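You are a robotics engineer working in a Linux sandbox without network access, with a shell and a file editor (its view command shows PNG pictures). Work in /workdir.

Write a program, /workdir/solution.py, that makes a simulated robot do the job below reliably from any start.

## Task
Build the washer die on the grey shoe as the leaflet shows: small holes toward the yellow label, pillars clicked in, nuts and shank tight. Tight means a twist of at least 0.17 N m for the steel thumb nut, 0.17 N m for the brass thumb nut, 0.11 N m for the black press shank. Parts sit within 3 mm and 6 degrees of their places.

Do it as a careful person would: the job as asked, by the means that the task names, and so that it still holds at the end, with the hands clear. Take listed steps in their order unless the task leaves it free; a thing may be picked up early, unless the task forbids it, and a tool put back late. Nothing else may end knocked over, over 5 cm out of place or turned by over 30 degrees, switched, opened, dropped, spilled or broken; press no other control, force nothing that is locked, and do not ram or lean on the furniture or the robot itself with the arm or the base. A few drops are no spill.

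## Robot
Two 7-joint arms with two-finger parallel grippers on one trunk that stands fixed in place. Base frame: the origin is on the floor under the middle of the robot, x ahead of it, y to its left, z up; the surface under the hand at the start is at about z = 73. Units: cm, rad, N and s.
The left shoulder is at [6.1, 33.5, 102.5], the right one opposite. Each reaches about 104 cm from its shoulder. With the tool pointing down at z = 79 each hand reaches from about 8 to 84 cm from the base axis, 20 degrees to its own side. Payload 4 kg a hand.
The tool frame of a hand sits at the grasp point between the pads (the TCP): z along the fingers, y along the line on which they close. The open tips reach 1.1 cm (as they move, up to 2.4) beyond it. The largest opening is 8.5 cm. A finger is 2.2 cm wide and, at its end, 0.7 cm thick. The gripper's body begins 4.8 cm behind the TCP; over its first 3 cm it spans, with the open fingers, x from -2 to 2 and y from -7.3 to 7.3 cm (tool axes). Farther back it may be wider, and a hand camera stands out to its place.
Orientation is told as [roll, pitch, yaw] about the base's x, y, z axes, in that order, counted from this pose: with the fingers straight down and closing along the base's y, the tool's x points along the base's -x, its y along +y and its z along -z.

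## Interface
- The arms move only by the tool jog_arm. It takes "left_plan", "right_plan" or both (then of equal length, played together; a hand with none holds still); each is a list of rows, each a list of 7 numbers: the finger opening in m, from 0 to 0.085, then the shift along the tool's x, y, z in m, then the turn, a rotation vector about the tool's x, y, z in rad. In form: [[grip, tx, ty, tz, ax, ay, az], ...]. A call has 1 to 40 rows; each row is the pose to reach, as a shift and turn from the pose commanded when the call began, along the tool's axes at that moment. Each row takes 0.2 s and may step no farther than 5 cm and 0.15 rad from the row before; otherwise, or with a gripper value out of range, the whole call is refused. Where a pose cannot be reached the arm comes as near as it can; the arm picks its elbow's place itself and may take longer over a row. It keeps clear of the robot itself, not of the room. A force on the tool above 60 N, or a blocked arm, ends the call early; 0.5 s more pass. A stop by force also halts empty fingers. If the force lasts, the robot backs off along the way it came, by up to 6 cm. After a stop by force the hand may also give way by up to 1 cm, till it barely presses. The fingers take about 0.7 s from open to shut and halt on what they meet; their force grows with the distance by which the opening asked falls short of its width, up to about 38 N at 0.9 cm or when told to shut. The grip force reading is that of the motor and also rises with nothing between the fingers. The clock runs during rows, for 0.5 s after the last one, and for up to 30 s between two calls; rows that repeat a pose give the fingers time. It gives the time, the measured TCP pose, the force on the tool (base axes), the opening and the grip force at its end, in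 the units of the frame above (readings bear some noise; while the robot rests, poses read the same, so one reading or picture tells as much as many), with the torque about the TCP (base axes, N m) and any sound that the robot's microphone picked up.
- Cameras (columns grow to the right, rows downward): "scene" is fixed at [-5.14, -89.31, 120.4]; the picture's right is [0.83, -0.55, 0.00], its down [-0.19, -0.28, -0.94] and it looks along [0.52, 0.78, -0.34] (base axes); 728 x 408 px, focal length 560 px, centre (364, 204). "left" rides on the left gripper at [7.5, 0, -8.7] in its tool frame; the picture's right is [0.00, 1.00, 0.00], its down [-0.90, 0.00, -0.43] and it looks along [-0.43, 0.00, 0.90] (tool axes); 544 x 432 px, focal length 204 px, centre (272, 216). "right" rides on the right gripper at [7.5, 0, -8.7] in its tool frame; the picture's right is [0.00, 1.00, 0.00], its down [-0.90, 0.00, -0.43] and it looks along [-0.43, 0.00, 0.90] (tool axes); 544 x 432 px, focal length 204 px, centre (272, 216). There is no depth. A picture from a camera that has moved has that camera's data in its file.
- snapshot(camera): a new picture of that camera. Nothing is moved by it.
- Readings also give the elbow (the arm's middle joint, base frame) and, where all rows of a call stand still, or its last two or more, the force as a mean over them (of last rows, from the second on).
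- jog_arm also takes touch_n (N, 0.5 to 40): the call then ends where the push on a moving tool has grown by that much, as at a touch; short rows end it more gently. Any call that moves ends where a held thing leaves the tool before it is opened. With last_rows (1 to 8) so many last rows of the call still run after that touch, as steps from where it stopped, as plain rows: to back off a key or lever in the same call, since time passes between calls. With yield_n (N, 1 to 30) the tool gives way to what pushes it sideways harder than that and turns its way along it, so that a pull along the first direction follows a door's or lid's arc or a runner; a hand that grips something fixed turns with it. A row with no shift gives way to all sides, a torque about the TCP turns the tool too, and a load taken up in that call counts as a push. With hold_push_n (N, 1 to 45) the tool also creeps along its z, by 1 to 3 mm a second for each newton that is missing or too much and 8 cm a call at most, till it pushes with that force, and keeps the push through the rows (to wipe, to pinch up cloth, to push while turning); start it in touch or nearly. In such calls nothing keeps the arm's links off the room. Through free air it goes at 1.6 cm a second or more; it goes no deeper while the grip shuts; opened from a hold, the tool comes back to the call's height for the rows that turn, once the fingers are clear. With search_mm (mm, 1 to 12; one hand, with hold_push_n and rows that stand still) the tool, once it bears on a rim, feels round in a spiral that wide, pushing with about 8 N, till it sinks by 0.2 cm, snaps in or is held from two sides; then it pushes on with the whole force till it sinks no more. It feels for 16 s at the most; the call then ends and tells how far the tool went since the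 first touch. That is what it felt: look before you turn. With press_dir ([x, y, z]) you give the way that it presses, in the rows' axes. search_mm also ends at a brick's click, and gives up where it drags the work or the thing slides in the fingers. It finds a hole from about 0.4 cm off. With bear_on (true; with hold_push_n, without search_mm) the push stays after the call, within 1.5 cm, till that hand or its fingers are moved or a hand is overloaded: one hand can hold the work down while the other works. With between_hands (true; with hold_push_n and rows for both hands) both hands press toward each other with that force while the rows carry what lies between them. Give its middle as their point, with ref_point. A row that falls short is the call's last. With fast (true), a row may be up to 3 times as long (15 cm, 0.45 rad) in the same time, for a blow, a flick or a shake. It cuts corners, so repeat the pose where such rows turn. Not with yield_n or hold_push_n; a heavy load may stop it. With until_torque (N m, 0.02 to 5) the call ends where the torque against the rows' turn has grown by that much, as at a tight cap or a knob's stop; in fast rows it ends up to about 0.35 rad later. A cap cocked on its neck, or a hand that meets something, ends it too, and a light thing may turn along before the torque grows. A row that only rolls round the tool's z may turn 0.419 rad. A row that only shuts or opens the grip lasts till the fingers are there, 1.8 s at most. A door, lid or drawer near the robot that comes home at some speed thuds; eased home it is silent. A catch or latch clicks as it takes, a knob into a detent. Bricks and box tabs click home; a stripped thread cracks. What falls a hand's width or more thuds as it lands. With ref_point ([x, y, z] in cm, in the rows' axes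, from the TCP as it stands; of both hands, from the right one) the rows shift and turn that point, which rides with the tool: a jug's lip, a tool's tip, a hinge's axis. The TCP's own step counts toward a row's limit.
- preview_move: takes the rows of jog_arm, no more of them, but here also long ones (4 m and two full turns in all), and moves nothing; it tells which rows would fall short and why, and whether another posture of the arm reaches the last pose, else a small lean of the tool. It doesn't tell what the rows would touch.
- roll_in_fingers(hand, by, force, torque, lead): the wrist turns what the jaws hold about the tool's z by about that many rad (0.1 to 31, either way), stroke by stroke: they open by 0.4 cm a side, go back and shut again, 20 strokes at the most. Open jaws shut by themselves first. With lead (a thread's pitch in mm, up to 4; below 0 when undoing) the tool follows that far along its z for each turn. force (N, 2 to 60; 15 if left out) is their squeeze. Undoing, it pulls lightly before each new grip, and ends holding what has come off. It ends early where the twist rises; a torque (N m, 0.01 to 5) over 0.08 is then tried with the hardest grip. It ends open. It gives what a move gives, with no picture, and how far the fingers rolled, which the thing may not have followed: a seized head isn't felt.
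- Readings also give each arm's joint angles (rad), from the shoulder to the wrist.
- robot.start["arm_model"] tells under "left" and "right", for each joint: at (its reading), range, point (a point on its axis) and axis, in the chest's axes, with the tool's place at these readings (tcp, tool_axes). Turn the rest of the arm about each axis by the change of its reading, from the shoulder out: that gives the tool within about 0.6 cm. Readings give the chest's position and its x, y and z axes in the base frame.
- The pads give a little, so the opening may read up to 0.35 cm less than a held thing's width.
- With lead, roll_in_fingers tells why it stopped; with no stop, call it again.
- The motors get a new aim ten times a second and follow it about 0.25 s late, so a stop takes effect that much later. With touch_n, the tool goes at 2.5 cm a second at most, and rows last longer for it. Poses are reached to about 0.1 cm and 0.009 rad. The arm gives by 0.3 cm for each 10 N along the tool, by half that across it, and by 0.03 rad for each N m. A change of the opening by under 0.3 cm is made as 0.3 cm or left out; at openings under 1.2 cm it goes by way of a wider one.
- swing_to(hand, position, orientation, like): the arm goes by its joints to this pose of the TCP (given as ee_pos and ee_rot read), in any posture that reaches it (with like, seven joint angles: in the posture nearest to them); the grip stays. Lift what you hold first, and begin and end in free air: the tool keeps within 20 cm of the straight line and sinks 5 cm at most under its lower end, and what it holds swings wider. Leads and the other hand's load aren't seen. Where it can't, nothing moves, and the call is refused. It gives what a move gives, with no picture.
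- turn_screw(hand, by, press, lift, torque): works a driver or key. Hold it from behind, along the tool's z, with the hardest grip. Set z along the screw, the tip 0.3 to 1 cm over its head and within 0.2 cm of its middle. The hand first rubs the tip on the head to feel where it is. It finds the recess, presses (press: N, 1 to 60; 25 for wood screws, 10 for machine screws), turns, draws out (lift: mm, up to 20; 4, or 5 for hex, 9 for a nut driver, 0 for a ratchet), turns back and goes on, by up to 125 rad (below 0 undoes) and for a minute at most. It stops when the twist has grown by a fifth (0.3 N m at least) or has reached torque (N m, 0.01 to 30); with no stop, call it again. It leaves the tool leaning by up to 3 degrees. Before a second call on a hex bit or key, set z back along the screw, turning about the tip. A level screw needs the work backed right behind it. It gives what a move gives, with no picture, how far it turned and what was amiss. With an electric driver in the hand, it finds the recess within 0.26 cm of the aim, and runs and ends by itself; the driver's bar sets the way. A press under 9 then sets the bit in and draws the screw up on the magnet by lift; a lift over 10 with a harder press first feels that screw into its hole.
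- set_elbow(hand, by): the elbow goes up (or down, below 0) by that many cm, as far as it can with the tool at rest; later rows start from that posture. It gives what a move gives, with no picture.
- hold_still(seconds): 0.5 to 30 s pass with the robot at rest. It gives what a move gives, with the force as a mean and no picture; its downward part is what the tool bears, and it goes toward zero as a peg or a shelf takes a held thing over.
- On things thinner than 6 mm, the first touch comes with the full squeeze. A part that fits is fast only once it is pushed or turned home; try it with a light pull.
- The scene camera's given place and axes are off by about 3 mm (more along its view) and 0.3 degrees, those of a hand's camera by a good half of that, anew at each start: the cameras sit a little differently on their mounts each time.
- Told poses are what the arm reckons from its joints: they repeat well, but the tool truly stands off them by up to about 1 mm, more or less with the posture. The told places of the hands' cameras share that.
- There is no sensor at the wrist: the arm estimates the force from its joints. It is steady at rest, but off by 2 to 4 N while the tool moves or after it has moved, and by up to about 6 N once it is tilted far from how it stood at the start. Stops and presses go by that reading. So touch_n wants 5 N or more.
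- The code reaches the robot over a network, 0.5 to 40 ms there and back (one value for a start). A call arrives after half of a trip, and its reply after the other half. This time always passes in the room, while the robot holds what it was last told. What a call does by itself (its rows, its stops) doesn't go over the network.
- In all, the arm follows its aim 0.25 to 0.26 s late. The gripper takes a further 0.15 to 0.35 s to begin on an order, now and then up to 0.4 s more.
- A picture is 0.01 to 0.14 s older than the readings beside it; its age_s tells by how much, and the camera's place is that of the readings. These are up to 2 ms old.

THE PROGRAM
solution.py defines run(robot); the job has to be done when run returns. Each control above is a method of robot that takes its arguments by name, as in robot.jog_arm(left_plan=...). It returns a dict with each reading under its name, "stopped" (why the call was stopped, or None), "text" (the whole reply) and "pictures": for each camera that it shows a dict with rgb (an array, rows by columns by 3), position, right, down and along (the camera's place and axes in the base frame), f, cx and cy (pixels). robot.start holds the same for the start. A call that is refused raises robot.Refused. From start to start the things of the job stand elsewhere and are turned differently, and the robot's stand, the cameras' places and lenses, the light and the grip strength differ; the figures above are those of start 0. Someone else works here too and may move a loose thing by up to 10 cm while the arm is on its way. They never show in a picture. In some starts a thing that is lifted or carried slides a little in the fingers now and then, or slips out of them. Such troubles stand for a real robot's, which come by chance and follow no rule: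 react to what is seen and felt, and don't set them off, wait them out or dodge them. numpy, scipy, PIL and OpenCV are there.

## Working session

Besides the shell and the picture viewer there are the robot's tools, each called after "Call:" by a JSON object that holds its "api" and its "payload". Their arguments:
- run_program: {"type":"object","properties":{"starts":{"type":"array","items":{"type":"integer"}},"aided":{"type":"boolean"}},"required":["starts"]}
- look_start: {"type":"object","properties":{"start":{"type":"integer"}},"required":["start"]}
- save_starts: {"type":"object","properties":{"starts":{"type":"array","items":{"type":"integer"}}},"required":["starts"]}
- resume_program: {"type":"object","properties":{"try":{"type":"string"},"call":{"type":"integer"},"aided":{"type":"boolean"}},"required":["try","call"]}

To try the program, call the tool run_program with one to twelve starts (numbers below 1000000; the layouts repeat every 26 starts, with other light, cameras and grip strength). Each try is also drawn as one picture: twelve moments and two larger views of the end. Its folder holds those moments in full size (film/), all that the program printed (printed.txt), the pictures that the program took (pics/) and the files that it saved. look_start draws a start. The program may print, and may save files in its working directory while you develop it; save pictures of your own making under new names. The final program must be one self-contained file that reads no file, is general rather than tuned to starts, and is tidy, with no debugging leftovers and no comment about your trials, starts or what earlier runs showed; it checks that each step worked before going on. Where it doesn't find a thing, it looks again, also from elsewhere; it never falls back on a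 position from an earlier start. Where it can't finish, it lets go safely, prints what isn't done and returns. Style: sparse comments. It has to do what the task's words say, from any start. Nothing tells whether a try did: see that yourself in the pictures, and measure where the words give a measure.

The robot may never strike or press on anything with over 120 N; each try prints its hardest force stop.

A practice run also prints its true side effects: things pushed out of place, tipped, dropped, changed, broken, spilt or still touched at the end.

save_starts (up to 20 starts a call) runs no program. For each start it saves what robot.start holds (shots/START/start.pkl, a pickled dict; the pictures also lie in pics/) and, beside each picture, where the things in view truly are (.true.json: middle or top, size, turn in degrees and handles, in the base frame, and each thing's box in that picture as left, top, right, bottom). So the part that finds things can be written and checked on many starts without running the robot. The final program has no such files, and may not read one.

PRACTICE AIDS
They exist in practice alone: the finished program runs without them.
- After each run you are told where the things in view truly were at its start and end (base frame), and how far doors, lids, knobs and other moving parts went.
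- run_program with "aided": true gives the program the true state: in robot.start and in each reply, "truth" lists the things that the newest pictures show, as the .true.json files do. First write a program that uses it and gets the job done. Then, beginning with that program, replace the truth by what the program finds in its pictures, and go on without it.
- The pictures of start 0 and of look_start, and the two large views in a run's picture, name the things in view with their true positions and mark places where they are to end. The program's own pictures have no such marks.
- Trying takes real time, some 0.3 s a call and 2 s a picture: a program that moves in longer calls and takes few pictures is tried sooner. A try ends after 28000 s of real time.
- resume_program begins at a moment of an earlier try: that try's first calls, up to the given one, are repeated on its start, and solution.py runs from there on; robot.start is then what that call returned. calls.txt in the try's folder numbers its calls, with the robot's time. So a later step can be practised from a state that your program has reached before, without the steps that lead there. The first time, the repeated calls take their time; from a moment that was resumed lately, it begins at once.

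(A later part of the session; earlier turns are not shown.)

```bash
cd /workdir && ls && diff -r src src_032 | head -150
```

```text
a1.py
a10.py
a11.py
a12.py
a13.py
a14.py
a15.py
a16.py
a17.py
a18.py
a19.py
a2.py
a3.py
a4.py
a5.py
a6.py
a7.py
a8.py
a9.py
an.py
b1.py
b2.py
b3.py
b4.py
b5.py
b6.py
b7.py
b8.py
build.py
c1.py
crop.py
cs.py
dv.py
e1.py
e2.py
e3.py
e4.py
e5.py
e6.py
ed.py
ends.py
ep.py
episodes.pkl
ev.sh
exp1.py
exp2.py
exp3.py
exp_drag.py
f1.py
f2.py
f3.py
f4.py
geo.py
hook.py
hook2.py
kin0.py
lib0.py
m1.py
m2.py
m3.py
m4.py
meas.py
mid.py
mock.py
mock2.py
mock3.py
mock4.py
mode.txt
mont.py
mount0.pkl
o1.txt
o2.txt
p1.py
pics
pm.py
r1.py
r2.py
r3.py
r4.py
r5.py
r6.py
resume.txt
rng.py
rp.py
runs
seg.sh
shots
solution.py
solution_010.py
solution_014.py
solution_015.py
solution_032.py
src
src_010
src_014
src_015
src_016pre
src_020
src_023
src_025
src_029
src_032
src_v1
st.py
start0
t.py
t1.py
t13.py
t14.py
t15.py
t16.py
t17.py
t18.py
t2.py
t3.py
t4.py
t5.py
t6.py
t7.py
t8.py
t9.py
tr.sh
v
xhead.py
diff -r src/f_fit.py src_032/f_fit.py
21,24d20
< def seen_share(thing, view, others):
<     return len(seen_edges(thing, view, others)[0]) / len(thing.solid.edges(thing.local(view.eye))[0])
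< 
< 
diff -r src/g_find.py src_032/g_find.py
51d50
<         self.old = ()  # planes over the whole table with edges that are not to count
85,90c84
<             total /= weight[..., None]
<             if 0 <= level < len(self.old) and not coiled:
<                 old = cv2.warpAffine(self.old[level].astype(np.float32), np.c_[np.eye(2), (AREA[0] - self.low) / CELL],
<                                      self.size.tolist())
<                 total *= 1 - np.clip((total * old).sum(-1) / ((total ** 2).sum(-1) + 1e-4), 0, 1)[..., None]
<             self.planes[level, coiled] = total.astype(np.float16)
---
>             self.planes[level, coiled] = (total / weight[..., None]).astype(np.float16)
diff -r src/h_scene.py src_032/h_scene.py
32,33d31
<         if trial.score > 0.1:
<             trial.score *= min(1, sum(seen_share(trial, v, others) for v in views)) ** 2
37,40c35
<     if thing.kind.squat and thing.tilt > 1:
<         starts = [thing.tilted(UP * a) for a in SPINS[:12:2]]
<         thing = max((fit(t, views, others, (4, 2)) for t in starts), key=lambda t: agreement(t, views, others))
<     elif thing.kind.round and not thing.level:
---
>     if thing.kind.round and not thing.level and thing.kind.height > 2:
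81d75
<         self.clutter = ()  # planes with the edges that belonged to no known thing in the first pictures
142,145d135
<     def note_clutter(self, plan):
<         plan.explain(self.things)
<         self.clutter = [plan.plane(level, False) for level in range(4)]
< 
178,180d167
<         if self.missing(ROUNDS) and self.clutter:
<             plan.old = self.clutter
<             found += candidates(ROUNDS, lambda kind: plain(kind) + odd(kind), 8)
diff -r src/j_robot.py src_032/j_robot.py
184d183
<         scene.note_clutter(Plan(views, *AREA))
250,251c249,250
<             close = [v for v in nearest_views(views, thing.middle, 3)
<                      if np.linalg.norm(v.eye - thing.middle) < 33 and seen_share(thing, v, things) > 0.8]
---
>             close = [v for v in nearest_views(views, thing.middle, 3) if np.linalg.norm(v.eye - thing.middle) < 33
>                      and len(seen_edges(thing, v, things)[0]) > 0.8 * len(thing.solid.edges(thing.local(v.eye))[0])]
```

```bash
cd /workdir && cat rp.py && cat mock.py && cat f2.py && cat src/z_dbg.py
```

```text
# offline replay for runs without notes
import sys,glob,pickle,time,json,os
for f in sorted(glob.glob('/workdir/src/[a-y]*.py'))+['/workdir/src/z_dbg.py']: exec(compile(open(f).read(),f,'exec'))
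def files(run):
    d='/workdir/runs/'+run; n=sum('snapshot' in l for l in open(d+'/calls.txt'))
    return sorted(glob.glob(d+'/pics/*.png'),key=lambda f:int(f.split('/')[-1].split('_')[0]))[-n:]
def view(f,M,w=8.5):
    p=json.load(open(f[:-3]+'json')); p['rgb']=cv2.imread(f)[...,::-1].copy()
    r,c=np.indices(p['rgb'].shape[:2]); v=View(p,M['right' in f],((r>240)&(np.abs(c-p['cx'])>8*w-1))|(r>345)); v.file=f; return v
def scene(run,n=46):
    c=f'/workdir/v/sc_{run}.pkl'
    if not os.path.exists(c):
        M=[np.zeros(6),np.zeros(6)]; V=[view(f,M) for f in files(run)[:n]]; S=Scene()
        S.find_fixtures(Plan(V[:26],*AREA),M); calibrate([S.shoe,S.board],V,M); S.find(Plan(V,*AREA))
        calibrate([t for t in S.things if t.level and t.score > 0.55 or t is S.shoe],V,M)
        pickle.dump(([_pack(t) for t in S.things],M),open(c,'wb'))
    L,M=pickle.load(open(c,'rb')); S=Scene(); S.things=[unpack(t) for t in L]; S.shoe,S.board=S.things[:2]
    S.note_clutter(Plan([view(f,M) for f in files(run)[:n]],*AREA))
    return S,M
def upto(S,kind,was):
    "fills the seats before kind; drops the loose part of the kind nearest to was"
    for st in leaflet_steps():
        if st[0].kind is kind: break
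        S.things=[t for t in S.things if t.kind is not st[0].kind]+[s.fill(S.shoe) for s in st]
    S.things.remove(min(S.of(kind),key=lambda t:np.linalg.norm(t.middle[:2]-was))); return st
def draw(v,things,others=(),r=45,z=4):
    c=v.project(things[0].middle).round().astype(int); im=cv2.copyMakeBorder(cv2.imread(v.file),r,r,r,r,0)[c[1]:c[1]+2*r,c[0]:c[0]+2*r]
    im=cv2.resize(im,None,fx=z,fy=z,interpolation=cv2.INTER_CUBIC)
    for t,col in zip(things,[(0,0,255),(255,0,0),(0,160,0)]):
        for u in v.project(seen_edges(t,v,others)[0]): cv2.circle(im,tuple(((u-c+r+.5)*z).astype(int).tolist()),1,col,-1)
    return im
import sys,glob,pickle,time
for f in sorted(glob.glob('/workdir/src/[a-y]*.py'))+['/workdir/src/z_dbg.py']: exec(compile(open(f).read(),f,'exec'))
K={k.name:k for k in PLATES+ROUNDS+(SHOE,BOARD,LEAFLET)}
class Mock:
    class Refused(Exception): pass
    def __init__(s,start):
        s.start=start; s.st=dict(start); s.st['text']=''; s.kin={x:Kinematics(start,x) for x in ('left','right')}
        s.P={x:(np.array(start[x+'_ee_pos'],float),Rotation.from_euler('xyz',start[x+'_ee_rot']).as_matrix()@DOWN) for x in s.kin}
        s.hold=0; s.n=0
    def put(s,x,p,R,q=None):
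        s.n+=1
        s.P[x]=p,R; s.st[x+'_ee_pos']=p; s.st[x+'_ee_rot']=Rotation.from_matrix(R@DOWN).as_euler('xyz')
        q0=np.array(s.st[x+'_joint angles']) if q is None else np.array(q)
        q=s.kin[x].polish(s.kin[x].polish(q0,p,R),p,R)
        if not s.kin[x].within(q) or not s.kin[x].reaches(p,R): print('   !! joint/ reach',x,p,q)
        s.st[x+'_joint angles']=q; return dict(s.st)
    def swing_to(s,hand,position,orientation,like): return s.put(hand,np.array(position),Rotation.from_euler('xyz',orientation).as_matrix()@DOWN,like)
    def jog_arm(s,left_plan=None,right_plan=None,**o):
        x='left' if left_plan else 'right'; rows=np.array(left_plan or right_plan); p,R=s.P[x]
        d=np.diff(np.vstack([np.zeros(7),rows]),axis=0)
        assert len(rows)<=40 and np.linalg.norm(d[:,1:4],axis=1).max()<=.05 and np.linalg.norm(d[:,4:],axis=1).max()<=.15
        r=rows[-1]; s.st[x+'_width']=max(r[0]*100,s.hold if r[0]==0 else 0)
        s.st['text']='snap' if o.get('hold_push_n') else ''
        if o.get('touch_n') and r[0]==0 and not s.hold: r[1:4]*=.5
        return s.put(x,p+R@r[1:4]*100,R@turn(r[4:]))
    def roll_in_fingers(s,hand,**o): r=dict(s.st); r['text']='fingers rolled: 40 rose to the torque'; return r
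    def snapshot(s,camera):
        p,R=s.P[camera]
        return {'pictures':{camera:dict(rgb=np.full((432,544,3),128,np.uint8),position=p+R@CAMERA,right=R@vec(0,1,0),down=R@vec(-.9,0,-.43),along=R@vec(-.43,0,.9),f=204,cx=272,cy=216)}}
def trace(*a): pass
def note_view(arm,view,pic): return view
def checkpoint(*a): pass
_log=log
def log(*a,**k):
    if a[0] in('MOVE','TROUBLE','LOST','look failed'): _log(f'{time.time()-_T0:.0f}s',*a,**k)
def forced_drop(*a): pass
def note(*a): pass
def mk(s):
    R=Mock(pickle.load(open(f'shots/{s}/start.pkl','rb'))); job=Job(R)
    L,M0,_=pickle.load(open(f'v/scene{s}.pkl','rb')); S=job.scene
    S.things=[Thing(K[n],r,t) for n,r,t in L]; S.shoe,S.board=S.things[:2]
    def loc(m): R.hold=m.grasp.width; return True
    job.locate=loc; job.search=lambda *a: None; job.survey=lambda: None; job.sits=lambda *a: True; job.regard=lambda *a: 0
    job.active=job.arms[1]
    return R,job
if __name__=='__main__':
  for s in map(int,sys.argv[1:]):
    R,job=mk(s); print('START',s,job.scene.shoe,[k.name for k in job.scene.missing()])
    for a in job.arms: job.park(a)
    while 1:
        try: job.build(); break
        except Stuck as e:
            print('   STUCK',e); job.active.load=None
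            next(x for st in job.steps for x in st if not x.done).done=True
    job.clear_away()
    print('calls',R.n)
from rp import *
from mont import mont
import rp
rp.log=lambda *a,**k:None
EP={'a':('033_start127',BRASS_NUT,(62,-3),(62,3),(71.9,-8.4,75.1),135,((140,15),(146,24),(186,200))),
    'b':('033_start131',STEEL_NUT,(71.4,-1.6),(69,5),(71.5,27,74.2),75,((90,24),(126,200),)),
    'c':('033_start131',STEEL_NUT,(71.4,-1.6),(71,27),(71.5,27,74.2),301,((304,15),))}
def setup(e):
    run,kind,was,near,T,n0,stages=EP[e]; S,M=scene(run); upto(S,kind,was); F=files(run); near=vec(*near,74); S.dropped[kind]=near
    return S,M,F,kind,near,vec(*T),n0,stages
if __name__=='__main__':
  for e in sys.argv[1]:
    S,M,F,kind,near,T,n0,stages=setup(e)
    for n,span in stages:
        t0=time.time()
        V=[view(f,M) for f in F[n0:n]]; known=list(S.things); area=np.maximum(near[:2]-span,AREA[0]),np.minimum(near[:2]+span,AREA[1])
        def show(tag,found):
            found=sorted([t for t in found if t.kind is kind],key=lambda t:-t.score)
            print(e,span,tag,f'{time.time()-t0:.0f}s','true',[t for t in found if np.linalg.norm(t.middle-T)<1.5][:1],'other',[t for t in found if np.linalg.norm(t.middle-T)>1.5][:1])
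        for old in((),S.clutter):
          P=Plan(V,*area); P.old=old; P.explain(S.things); m=P.matches(kind,odd(kind)[0],450); P.old=()
          print('   rank',[(i,t) for i,t in enumerate(m) if np.linalg.norm((t.middle-T)[:2])<1.5][:1],'top',m[0].score,m[7].score)
        show('find',S.find(P)); S.things=known
        if len(sys.argv)>2: show('fall',S.find_fallen(kind,V,*area,[]))
import os, pickle, time
np.set_printoptions(precision=2, suppress=True, linewidth=170)
_RUN = os.path.basename(os.path.dirname(os.getcwd())) == 'runs'
_LOG = open('log.txt', 'w') if _RUN else None
_T0 = time.time()
def log(*a, **k):
    print(*[round(float(x), 2) if isinstance(x, (float, np.floating)) else x for x in a], file=_LOG, flush=True, **k)
_N = [0]
_NOTES = []
def trace(arm, name, args):
    _N[0] += 1
    extra = [l for l in arm.text.split('\n') if not l.startswith(('left_', 'right_', 'chest', 'time', 'left j', 'right j'))]
    log(f'    #{_N[0]} {time.time()-_T0:.0f}s', arm.side[0], name[:5], {k: v for k, v in args.items() if k in ('touch_n', 'hold_push_n', 'search_mm', 'by', 'torque', 'lead')} or '', arm.pos, 'F', arm.extra[0], 'T', arm.extra[1], 'w', arm.width, 't', round(arm.extra[3]), ' | '.join(extra).replace('the force on the tool changed by as much as was asked; the commanded pose now lies on the row\'s line, as far along as the tool got', 'touch'))
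def note_view(arm, view, picture):
    _N[0] += 1
    view.n = _N[0]
    log(f'    #{_N[0]} look', arm.side, view.eye)
    _dump(('view', _N[0], arm.side, arm.width, {k: v for k, v in picture.items() if k != 'rgb'}, None, arm.pos, arm.axes))
    return view
def _dump(x):
    if _RUN:
        with open('notes.pkl', 'ab') as f: pickle.dump(x, f)
def _pack(t): return (t.kind.name, t.R, t.t, t.score, t.fitted)
def note(what, arm, x):
    held = _pack(arm.load.part(arm.pos, arm.axes)) if arm.load else None
    thing = x if isinstance(x, Thing) else x[1] if isinstance(x, tuple) else None
    _dump((what, _N[0], arm.side, arm.pos, arm.axes, arm.mount.copy(), held, thing and _pack(thing), [_pack(t) for t in _JOB[0].scene.things] if _JOB else []))
_JOB = []
def checkpoint(job):
    _JOB[:] = [job]
    log('  checkpoint', _N[0], 'rss', resource.getrusage(0).ru_maxrss // 1024)
    _dump(('state', _N[0], [_pack(t) for t in job.scene.things], [a.mount.copy() for a in job.arms], [[(s.thing is not None, s.done) for s in step] for step in job.steps], job.active and job.active.side, [(a.aim, a.aim_axes, a.grip, a.clicks, a.load and dict(vars(a.load), kind=a.load.kind.name)) for a in job.arms], [(p, k.name) for p, k in job.lost]))
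def read_notes(folder):
    out = []
    with open(f'{folder}/notes.pkl', 'rb') as f:
        while True:
            try: out.append(pickle.load(f))
            except EOFError: return out
_K = {k.name: k for k in PLATES + ROUNDS + (SHOE, BOARD, LEAFLET)}
def unpack(x):
    t = Thing(_K[x[0]], x[1], x[2]); t.score, t.fitted = x[3:5]
    return t
def restore(job):
    _JOB[:] = [job]
    if job.arms[0].robot.start['time'] < 1: return False
    folder, n = open('/workdir/resume.txt').read().split()
    _, _N[0], things, mounts, done, side, arms, lost = [x for x in read_notes(f'/workdir/runs/{folder}') if x[0] == 'state' and x[1] == int(n)][0]
    job.scene.things = [unpack(t) for t in things]; job.scene.shoe, job.scene.board = job.scene.things[:2]
    job.lost = [(p, _K[k]) for p, k in lost]
    for a, m, st in zip(job.arms, mounts, arms):
        a.mount += m; a.aim, a.aim_axes, a.grip, a.clicks = st[:4]
        if st[4]:
            a.load = Grasp.__new__(Grasp); vars(a.load).update(st[4], kind=_K[st[4]['kind']])
        if a.side == side: job.active = a
    fitted = [t for t in job.scene.things if t.fitted]
    for step, d in zip(job.steps, done):
        for s, (x, s.done) in zip(step, d):
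            if x: s.thing = min((t for t in fitted if t.kind is s.kind), key=lambda t: np.linalg.norm(t.t - s.pose(job.scene.shoe).t))
    return True
_survey = Worker.survey
Worker.survey = lambda job: restore(job) or _survey(job)
import resource
_START = int(os.getcwd().split('start')[-1]) if _RUN else -1
_DROPS = {0: [DIE, LARGE_RING, SMALL_RING, STRIPPER, STEEL_NUT], 3: [PILLAR, SPRING, BUSH], 7: [HOLDER, LARGE_PUNCH, SMALL_PUNCH], 9: [SPACER, TOP, BRASS_NUT, SHANK]}.get(_START, [])
def forced_drop(arm, seat):
    if seat.kind in _DROPS:
        _DROPS.remove(seat.kind); log('FORCED DROP', seat.kind.name)
        g = np.random.default_rng(_START + _N[0]); load = arm.load
        arm.move(arm.aim + np.r_[g.normal(0, 0.8, 2), 0.5], rest=1)
        arm.move(grip=arm.width + 1.0, rest=3); arm.move(grip=0, rest=3)
```

```bash
cd /workdir && cat src/h_scene.py
```

```text
# ---------------------------------------------------------------- the scene

def clash(thing, others):
    """Whether the thing would reach into the table or into another thing."""
    p = thing.world(thing.solid.core)
    near = [o for o in others if o is not thing and o.distance(thing.middle, False) < thing.solid.radius]
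    gaps = np.array([o.distance(p) for o in near] + [np.ones(len(p))])
    if p[:, 2].min() < TABLE - 0.3 or (gaps < -0.15).mean(1).max() > 0.08 or (gaps.min(0) < 0).mean() > 0.3:
        return True
    return any((thing.distance(o.world(o.solid.core), thing.guided) < -0.1).mean() > 0.08 for o in near)


def rests(thing, others):
    """Whether the thing touches the table or other things on all sides of its middle."""
    p = thing.world(np.vstack([thing.solid.points, thing.solid.core]))
    touches = [p[p[:, 2] < TABLE + 0.4]]
    for other in others:
        if other.kind is not LEAFLET and other.distance(thing.middle, False) < thing.solid.radius + 0.4:
            q = other.points
            touches += [p[other.distance(p) < 0.4], q[thing.distance(q) < 0.4]]
    around = (np.vstack(touches) - thing.middle) @ np.array([R[0] for R in flat(45, 2 * PI)]).T
    return around.max(0, initial=-1).min() > -0.4


def settle(thing, views, others, ground, dropped):
    """The best fit near this pose: flat on what is under it, or else tilted over an edge."""
    def rate(trial, penalty, *freedom):
        fit(trial, views, others, (4, 3, 2, 1.5), *freedom)
        trial.score = 0 if clash(trial, others) else likeness(trial, views, others) - penalty - unusual
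        if trial.score > 0.1:
            trial.score *= min(1, sum(seen_share(trial, v, others) for v in views)) ** 2
        return trial

    views = nearest_views(views, thing.middle, 5)
    if thing.kind.squat and thing.tilt > 1:
        starts = [thing.tilted(UP * a) for a in SPINS[:12:2]]
        thing = max((fit(t, views, others, (4, 2)) for t in starts), key=lambda t: agreement(t, views, others))
    elif thing.kind.round and not thing.level:
        along = unit(thing.R[:, 2] * (1, 1, 0))
        for way, turns in ((np.cross(along, UP), (0,)), (along, (0,) if thing.kind.two_ended else (0, PI))):
            starts = [thing.tilted(UP * a).moved(way * by) for a in turns for by in (0, 0.5, -0.5, 1, -1)]
            if agreement(fit(thing.copy(), views, others, (4, 2)), views, others) > 0.08:
                thing = max((fit(t, views, others, (3, 2)) for t in starts), key=lambda t: agreement(t, views, others))
    unusual = 0 if thing.tilt < 1 or thing.kind in (SHANK, SPRING, *dropped) else 0.1
    outline = thing.points
    foot, under = outline[:, 2].min(), ground.at(outline, 0.25)
    under = np.where(under < foot + 1.5, under, foot)
    low, high = under.min(), under.max()
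    trials = [rate(thing.copy(), 0)]
    if high - low > 0.3 and trials[0].score + clash(trials[0], others) > 0.1:
        other = thing.copy()
        other.t[2] += (high if high - foot > foot - low else low) - foot
        trials.append(rate(other, 0.03))
        axis = np.cross(unit(((under - under.mean()) @ (outline - thing.middle)) * (1, 1, 0)), UP)
        for angle in (0.3, 0.7) if thing.kind.height < 2 or not thing.level else ():
            tilted = thing.tilted(axis * min(angle, angle * 1.7 / thing.solid.radius))
            tilted.t[2] += low - tilted.world(thing.solid.points)[:, 2].min()
            rate(tilted, 0.06, (1, 1, 0.1), (0.05, 0.05, 0.2))
            if abs(tilted.tilt - thing.tilt) > 0.07:
                trials.append(tilted)
    return max(trials, key=lambda t: t.score)


def face_holes(thing, views, others):
    """A plate or its half-turned twin, whichever has its holes where the pictures do."""
    views = nearest_views(views, thing.middle, 5)
    twin = fit(thing.spun(PI), views, others, (2, 1.5))
    twin.score = thing.score + likeness(twin, views, others) - likeness(thing, views, others)
    return twin if twin.score > thing.score else thing


class Scene:
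    """What is known to be on the table."""

    def __init__(self):
        self.things, self.refuted = [], []
        self.dropped = {}  # kinds that may have fallen over, with where they were last
        self.shoe = self.board = None
        self.clutter = ()  # planes with the edges that belonged to no known thing in the first pictures

    def of(self, kind):
        return [t for t in self.things if t.kind is kind]

    def missing(self, kinds=PLATES + ROUNDS):
        return [k for k in kinds if len(self.of(k)) < k.count]

    def loose(self):
        return [t for t in self.things if t.kind in PLATES + ROUNDS and not t.fitted]

    def others(self, *things):
        return [t for t in self.things if t not in things]

    def refute(self, thing):
        """Drops a thing; a find of its kind at that place counts for less from now on."""
        self.things = self.others(thing)
        self.refuted.append(thing)

    def doubts(self, thing):
        return [t for t in self.refuted if t.kind is thing.kind and np.linalg.norm(t.middle - thing.middle) < 1]

    def find_fixtures(self, plan, mounts):
        """Finds the shoe, the board and the leaflet, and with them the cameras' mounts."""
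        def best(found):
            for thing in found:
                views = nearest_views(plan.views, thing.t, 8)
                fit(thing, views, reaches=(6, 4, 3, 2))
                singly = sorted(agreement(fit(thing.copy(), [v], reaches=(6, 4, 3, 2)), [v]) for v in views)
                thing.score = sum(singly[-3:]) / 3
            return max((t for t in found if t.score > 0.28), key=lambda t: t.score, default=None)

        plan.explain([])
        self.shoe = best(plan.matches(SHOE, flat(3), 3))
        self.board = best(plan.matches(BOARD, flat(3, 2 * PI), 3))
        if self.shoe is None or self.board is None:
            return False
        self.things = [self.shoe, self.board]
        calibrate(self.things, plan.views, mounts)
        return self.find_leaflet(plan.views) and self.face_label(plan.views)

    def find_leaflet(self, views):
        behind = Plan(views, (self.shoe.t[0] + 12, AREA[0][1]), (min(114, self.shoe.t[0] + 42), AREA[1][1]), 2)
        leaning = [rot_z(a) @ rot_y(LEAFLET_LEAN) for a in np.radians(np.arange(-25, 26))]
        found = [fit(thing, views, (), (8, 5, 3, 2)) for thing in behind.matches(LEAFLET, leaning, 12)]
        for thing in found:
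            thing.score = agreement(thing, views, self.things)
        self.things += sorted(found, key=lambda t: -t.score)[:1]
        return bool(found)

    def face_label(self, views):
        """Turns the shoe's model so that the label is on its -y side."""
        yellow = []
        for side in (-1, 1):
            face = self.shoe.world(np.array([(x, 4.5 * side, z) for x in range(-4, 5) for z in (0.6, 1.1, 1.6)]))
            facing = [v for v in views if side * unit(self.shoe.local(v.eye) - (0, 4.5 * side, 1))[1] > 0.25]
            yellow.append(tint(face, nearest_views(facing, face[13], 4))[1])
        if yellow[1] > yellow[0]:
            self.shoe.R = self.shoe.R @ rot_z(PI)
        return max(yellow) > 0.25

    def note_clutter(self, plan):
        plan.explain(self.things)
        self.clutter = [plan.plane(level, False) for level in range(4)]

    def find(self, plan, earlier=(), least=0.3):
        """Adds the missing parts that the plan shows, the plain poses first; gives all candidates."""
        def candidates(kinds, attitudes, count, first=0):
            plan.explain(self.things)
            return [settle(thing, plan.views, self.things, plan.relief, self.dropped)
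                    for kind in self.missing(kinds) for group in attitudes(kind)
                    for thing in shortlist(plan.matches(kind, group, 15 * count), plan.views, count)[first:]]

        found = []
        for x in (-10.5, -5.5) if self.missing([PILLAR]) else ():
            pillar = Thing(PILLAR, np.eye(3), self.board.world(vec(x, RACK_Y, RACK_FLOOR)))
            views = nearest_views(plan.views, pillar.middle, 5)
            pillar.score = likeness(fit(pillar, views, self.things, shift=(0.1, 0.1, 0)), views, self.things)
            self.accept([pillar], 0.45)
            found.append(pillar)
        plan.explain(self.things)
        for thing in (t for t in earlier if not t.level or t.kind in self.dropped):
            views = nearest_views(plan.views, thing.middle, 4)
            fit(thing, views, self.things, shift=(0.3, 0.3, 0.1), spin=(0.05, 0.05, 0.2))
            thing.score = likeness(thing, views, self.things) - (0.02 if thing.kind in self.dropped else 0.08)
            found.append(thing)
        if self.missing(PLATES):
            found += [face_holes(t, plan.views, self.things) for t in candidates(PLATES, plain, 4)]
            self.accept(found, 0.4)
        if self.missing(ROUNDS):
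            found += candidates(ROUNDS, plain, 14)
            self.accept([t for t in found if t.kind not in self.dropped], 0.5)
        if self.missing(ROUNDS):
            found += candidates(ROUNDS, odd, 8)
            self.accept(found, 0.5)
        if self.missing(ROUNDS) and plan.size.prod() * CELL ** 2 > 4000:
            found += candidates(ROUNDS, lambda kind: plain(kind) + odd(kind), 30, 8)
        if self.missing(ROUNDS) and self.clutter:
            plan.old = self.clutter
            found += candidates(ROUNDS, lambda kind: plain(kind) + odd(kind), 8)
        self.accept(found, least)
        mark_known(plan.views, [])
        return found

    def find_fallen(self, kind, views, low, high, guesses):
        """Candidates for a part at any height and tilt, as when it has dropped on the work."""
        starts, found = [], []
        for some in [views] if kind.round else [[v] for v in views[:3]]:
            plan = Plan(some, low, high)
            plan.explain(self.things)
            for plane, group in itertools.product(range(0, 16, 2 - kind.round), plain(kind) + odd(kind)):
                starts += plan.matches(kind, group, 2, plane)
        mark_known(views, self.things)
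        trials = [thing.tilted(angle * axis) for thing in shortlist(starts, views, 24 if kind.round else 10)
                  for axis, angle in [(UP, 0), *itertools.product(thing.R.T[int(thing.tilt > 1):2], (0.35, -0.35))]]
        for trial in trials + guesses:
            trial.guided = trial in guesses
            close = nearest_views(views, trial.middle, 4)
            fit(trial, close, self.things, (8, 5, 3, 2, 1.5), (1, 1, 1), (0.3, 0.3, 0.3))
            if (trial.guided or rests(trial, self.things)) and not clash(trial, self.things):
                trial.score = likeness(trial, close, self.things) - 0.02
                found.append(trial)
        log('  fallen', sorted(found, key=lambda t: -t.score)[:3])  #DBG
        mark_known(views, [])
        return found

    def find_seated(self, places, views):
        """Candidates for a part that has dropped into one of these places; a sunk ring shows only its bore."""
        for thing in places:
            thing.guided, flush, close = True, thing.kind in RINGS, nearest_views(views, thing.middle, 4)
            mark_known(close, self.things * flush)
            fit(thing, close, self.things, (3, 2, 1.5), (0.03, 0.03, 0.15), (0, 0, 0))
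            thing.score = likeness(thing, close, self.things) + (0.08 if flush else -0.08)
        log('  seated?', places)  #DBG
        mark_known(views, [])
        return places

    def accept(self, found, least):
        def worth(thing):
            return thing.score - 0.1 * len(self.doubts(thing))

        for thing in sorted(found, key=lambda t: -worth(t)):
            if worth(thing) > least and thing not in self.things and self.missing([thing.kind]):
                if not clash(thing, self.things):
                    self.things.append(thing)
```

```bash
cd /workdir && cat src/j_robot.py
```

```text
# ---------------------------------------------------------------- moving and looking

class Worker:
    """Moves the arms clear of the known things and keeps the scene up to date."""

    def __init__(self, robot):
        self.arms = [Arm(robot, 'left'), Arm(robot, 'right')]
        self.active = None
        self.scene = Scene()

    def use(self, arm):
        if self.active not in (None, arm):
            self.park(self.active)
        self.active = arm

    def park(self, arm):
        self.go(arm, vec(34, 46 * arm.kin.sign, 100), tool_axes(arm.kin.sign))

    def outline(self, arm, width=0.0):
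        """Points on the hand and its load, in the tool's frame."""
        points = np.vstack(hand_points(round(max(arm.width, arm.grip, width), 1)))[::2]
        if arm.load:
            part = arm.load.part(np.zeros(3), np.eye(3))
            edges = part.points
            points = np.vstack([points, edges, edges - arm.load.slack * arm.axes[2]])
        return points

    def shortfall(self, points, p, R, gap):
        """How much higher these points of a tool have to be to keep a gap over everything."""
        world = points @ R.T + p
        return max(0.0, (Relief(self.scene.things).at(world, 0.6) + gap - world[:, 2]).max())

    def open_hand(self, arm, width=OPEN):
        """Sets the empty fingers, first rising as far as they need for it."""
        if abs(arm.width - width) > 0.5:
            points = np.vstack([self.outline(arm), self.outline(arm, width)])
            rise = self.shortfall(points, arm.pos, arm.axes, 0.6)
            if rise:
                arm.lift(rise + 0.2)
            arm.fingers(width)

    def go(self, arm, p, R):
        """Rises, swings over and comes down, no higher than is needed to clear everything."""
        points, relief = self.outline(arm), Relief(self.scene.things)
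        unseen = [k for k in self.scene.missing() if not (arm.load and arm.load.kind is k)]
        levels = [z for z in (3.5, 7.2, 12.7, 17, 24) if all(z > k.height + 1.5 for k in unseen)]

        def raised(p, R, level):
            rise = max(0, level - p[2] - (points @ R[2]).min())
            higher = p + np.outer(np.linspace(rise, 0, 9), UP)
            return next((q for q in higher if arm.kin.reaches(q, R, stretch)), p)

        def clearance(q0, legs):
            gap = np.inf
            for _, _, q1 in legs:
                for share in np.linspace(0, 1, 3 + int(np.abs(q1 - q0).max() / 0.06)):
                    tcp, tool = arm.kin.forward(q0 + share * (q1 - q0))[:2]
                    world = points @ tool.T + tcp
                    gap = min(gap, (world[:, 2] - relief.at(world, 1.0)).min())
                q0 = q1
            return gap

        def drawn_in(p, R, q, by, level):
            """A stop nearer to the shoulder, where a stretched arm can rise higher."""
            p = raised(p + by * unit((arm.kin.shoulder - p) * (1, 1, 0)), R, level)
            return p, R, arm.kin.polish(arm.kin.polish(q, p, R), p, R)

        best = 0.3, None, None
        for inset, level, via in itertools.product((0, 9, 18), TABLE + vec(*levels), (False, True)):
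            stretch = 0.8 * bool(inset)
            start, end = raised(arm.aim, arm.aim_axes, level), raised(p, R, level)
            q0, q1 = arm.kin.polish(arm.joints, start, arm.aim_axes), arm.kin.posture(end, R, arm.joints, stretch)[0]
            if q1 is None:
                continue
            ends = (start, arm.aim_axes, q0), (end, R, arm.kin.polish(q1, end, R))
            a, b = (drawn_in(*stop, inset, level) if inset and np.hypot(*(stop[0] - arm.kin.shoulder)[:2]) > 55
                    else stop for stop in ends)
            q = (a[2] + b[2]) / 2
            halfway = drawn_in((a[0] + b[0]) / 2, arm.kin.forward(q)[1], q, 8, level + 2)
            inner = [a] * (a is not ends[0]) + [halfway] * via + [b] * (b is not ends[1])
            if not all(arm.kin.reaches(*stop[:2], stretch) and arm.kin.within(stop[2]) for stop in inner):
                continue
            stops = [ends[0], *inner, ends[1]]
            legs = [leg for a, b in zip(stops, stops[1:]) for leg in arm.legs(a[0], a[2], *b)]
            gap = clearance(q0, legs)
            if gap > best[0] + 0.1 * bool(best[2]):
                best = gap, start, legs
            if gap > 1.3:
                break
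        _, start, legs = best
        if legs is None:
            raise Trouble(f'no clear way for the {arm.side} arm')
        if start[2] > arm.aim[2] + 0.2:
            arm.lift(start[2] - arm.pos[2], 3)
        for leg in legs:
            arm.swing(*leg)
        if arm.aim[2] > p[2] + 0.2:
            arm.move(p, step=3)

    def viewpoint(self, arm, point, distance, headings, relief):
        """The best clear pose from which the arm's camera looks down on a point: cost, place, axes."""
        options = []
        for heading, lean in itertools.product(headings, (0, -0.25, -0.5, -0.8, 0.25, 0.5)):
            R = tool_axes(heading, lean)
            ray = R @ vec(-0.34, 0, 0.94)
            p = point - distance * ray - R @ CAMERA
            if arm.kin.reaches(p + UP, R):
                options.append((abs(lean) + 3 * (1 + ray[2]), p, R))
        best = np.inf, None, None
        for cost, p, R in sorted(options, key=lambda o: o[0]):
            world = np.vstack(hand_points(OPEN)) @ R.T + p
            if cost < best[0] and (world[:, 2] - relief.at(world, 1.5)).min() > 1.8:
                cost += 0.2 * arm.kin.posture(p, R, arm.joints)[1]
                best = min(best, (cost, p, R), key=lambda o: o[0])
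        return best

    def look_at(self, point, distance=19, arms=None, heading=None):
        """A picture of a point, if possible from about this heading; None if no arm gets there."""
        relief = Relief(self.scene.things)
        headings = SPINS[::2] if heading is None else heading + vec(0, -0.5, 0.5)
        for reach in (distance, distance + 6, distance + 13):
            options = [(*self.viewpoint(arm, point, reach, headings, relief), arm)
                       for arm in arms or self.arms]
            _, p, R, arm = min(options, key=lambda o: o[0] + 0.35 * (o[3] is not self.active))
            if p is not None:
                try:
                    self.use(arm)
                    self.open_hand(arm)
                    self.go(arm, p, R)
                    return arm.look()
                except Trouble:
                    log('look failed', __import__('sys').exc_info()[1])  #DBG
                    continue
        return None

    def look_round(self, point, count, distance=19):
        """Pictures of a point from several sides."""
        views = [self.look_at(point, distance)]
        first = 0 if views[0] is None else np.arctan2(*(point - views[0].eye)[1::-1])
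        for turn_by in (1.8, -1.8, PI):
            if sum(v is not None for v in views) < count:
                views.append(self.look_at(point, distance, heading=first + turn_by))
        return [v for v in views if v is not None]

    def overview(self, height):
        """Pictures of the near table, taken from higher than anything on it."""
        views = []
        for arm in self.arms:
            self.park(arm)
        for arm in self.arms:
            self.use(arm)
            self.open_hand(arm)
            sign = arm.kin.sign
            rows = [(35, 0, (46, 30, 14, -2)), (52, sign * PI / 2, (-14, 1, 16, 31, 46)), (61, 0, (46, 32, 18, 6))]
            for x, yaw, ys in rows:
                R = tool_axes(yaw)
                for y in ys:
                    p = vec(x, sign * y - 2, height) - R @ CAMERA
                    if arm.kin.posture(p, R)[0] is not None:
                        self.go(arm, p, R)
                        views.append(arm.look())
        return views

    def survey(self):
        scene, mounts = self.scene, [arm.mount for arm in self.arms]
        views = []
        for height in (102, 110):
            views += self.overview(height)
            if scene.find_fixtures(Plan(views, *AREA), mounts):
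                break
        else:
            raise Stuck('the shoe with its label, or the board, was not found')
        log('fixtures', scene.things)  #DBG
        for arm in self.arms[::-1]:
            side = scene.shoe.middle + (0, -3 * arm.kin.sign, 0)
            views += [self.look_at(side, 27, [arm], a * arm.kin.sign) for a in (0, PI / 2, PI, -PI / 2)]
        views += self.far_side()
        views = [v for v in views if v is not None]
        calibrate([scene.shoe, scene.board], views, mounts)
        found = scene.find(Plan(views, *AREA))
        calibrate([t for t in scene.things if t.level and t.score > 0.55 or t is scene.shoe], views, mounts)
        log('mounts', np.round(mounts, 4).tolist(), scene.shoe)  #DBG
        self.make_sure(views, found)
        scene.note_clutter(Plan(views, *AREA))

    def far_side(self):
        relief, views = Relief(self.scene.things), []
        for x, ys in ((78, (48, 32, 16, 0, -16, -32, -48)), (91, (-48, -32, -16, 0, 16, 32, 48))):
            for y in ys:
                around = vec(x, y, 0) + np.array([(0, 0, 0), (-6, 0, 0), (0, 6, 0), (0, -6, 0)])
                clear = around[relief.at(around, 2.0) < TABLE + 3]
                if len(clear):
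                    views.append(self.look_at(clear[0] + UP * TABLE, 31))
        return views

    def make_sure(self, views, found, known=(), area=AREA, least=0.3):
        """Looks closely at faint new finds and at the likeliest places of what is missing."""
        scene, seen = self.scene, []
        for _ in range(3):
            faint = [t for t in scene.loose() if t.score < 0.47 and t not in known]
            for kind in scene.missing():
                likely = [t for t in found if t.kind is kind and t.score > 0.12 and not clash(t, scene.things)]
                faint += sorted(likely, key=lambda t: -t.score)[:2]
            log('faint', faint, 'missing', [k.name for k in scene.missing()])  #DBG
            fresh = []
            for thing in faint:
                if all(np.linalg.norm(thing.middle - p) > 4 for p in seen):
                    seen.append(thing.middle)
                    fresh += self.look_round(thing.middle, 2, 21)
            if not fresh:
                return
            views += fresh
            scene.things = scene.others(*faint)
            found = scene.find(Plan(views, *area), faint, least)

    def search(self, near, kind, seats):
        """Looks for a part that is not where it was: round that place and in its seats, then everywhere."""
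        scene, views, near = self.scene, [], vec(*near[:2], TABLE + 1)
        scene.dropped[kind] = near
        ring = [near + 11 * R[0] for R in flat(72, 2 * PI)]
        for span, least in ((15, 0.32), (24, 0.3), (200, 0.2)):
            if span == 15:
                views += self.look_round(near, 3, 27)
                if seats and np.linalg.norm(near - scene.shoe.t) < 20:
                    views += self.look_round(np.mean([seat.pose(scene.shoe).middle for seat in seats], axis=0), 2, 21)
            elif span == 24:
                views += [self.look_at(np.clip(p, (28, -56, 0), (96, 54, 99)), 28) for p in ring]
            else:
                views += self.overview(104) + self.far_side()
            views = [v for v in views if v is not None]
            area = np.maximum(near[:2] - span, AREA[0]), np.minimum(near[:2] + span, AREA[1])
            self.forget_moved(views)
            known = list(scene.things)
            found = scene.find(Plan(views, *area))
            if not any(t.kind is kind and t.score > 0.55 for t in scene.others(*known)):
                scene.things = [t for t in scene.things if t in known or t.kind is not kind]
                found += scene.find_fallen(kind, views, *area, [t for seat in seats for t in seat.cocked(scene.shoe)])
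                seated = scene.find_seated([seat.pose(scene.shoe, seat.catch) for seat in seats], views)
                scene.accept([t for t in found + seated if t.kind is kind], least)
                known += seated
            log('search', span, scene.others(*known), 'missing', [k.name for k in scene.missing()])  #DBG
            self.make_sure(views, [t for t in found if t.score > least - 0.1], known, area, least)
            if not scene.missing([kind]):
                return

    def forget_moved(self, views, keep=None):
        """Follows loose things that were nudged; drops and gives those that close pictures no longer show."""
        gone, things = [], self.scene.things
        for thing in self.scene.loose():
            close = [v for v in nearest_views(views, thing.middle, 3)
                     if np.linalg.norm(v.eye - thing.middle) < 33 and seen_share(thing, v, things) > 0.8]
            if close and thing is not keep:
                stayed = fit(thing.copy(), close, things, (3, 2), (0.3, 0.3, 0))
                nudged = fit(thing.copy(), close, things, (10, 8, 5, 3, 2))
                score = agreement(stayed, close, things)
                if likeness(nudged, close, things) > max(0.45, score + 0.2):
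                    log('nudged', thing, nudged)  #DBG
                    thing.R, thing.t = nudged.R, nudged.t
                elif score < min(0.17, 0.25 * thing.score):
                    gone.append(thing)
        self.scene.things = self.scene.others(*gone)
        self.scene.dropped.update((t.kind, t.middle) for t in gone)
        if gone:  #DBG
            log('gone', gone)  #DBG
        return gone
```

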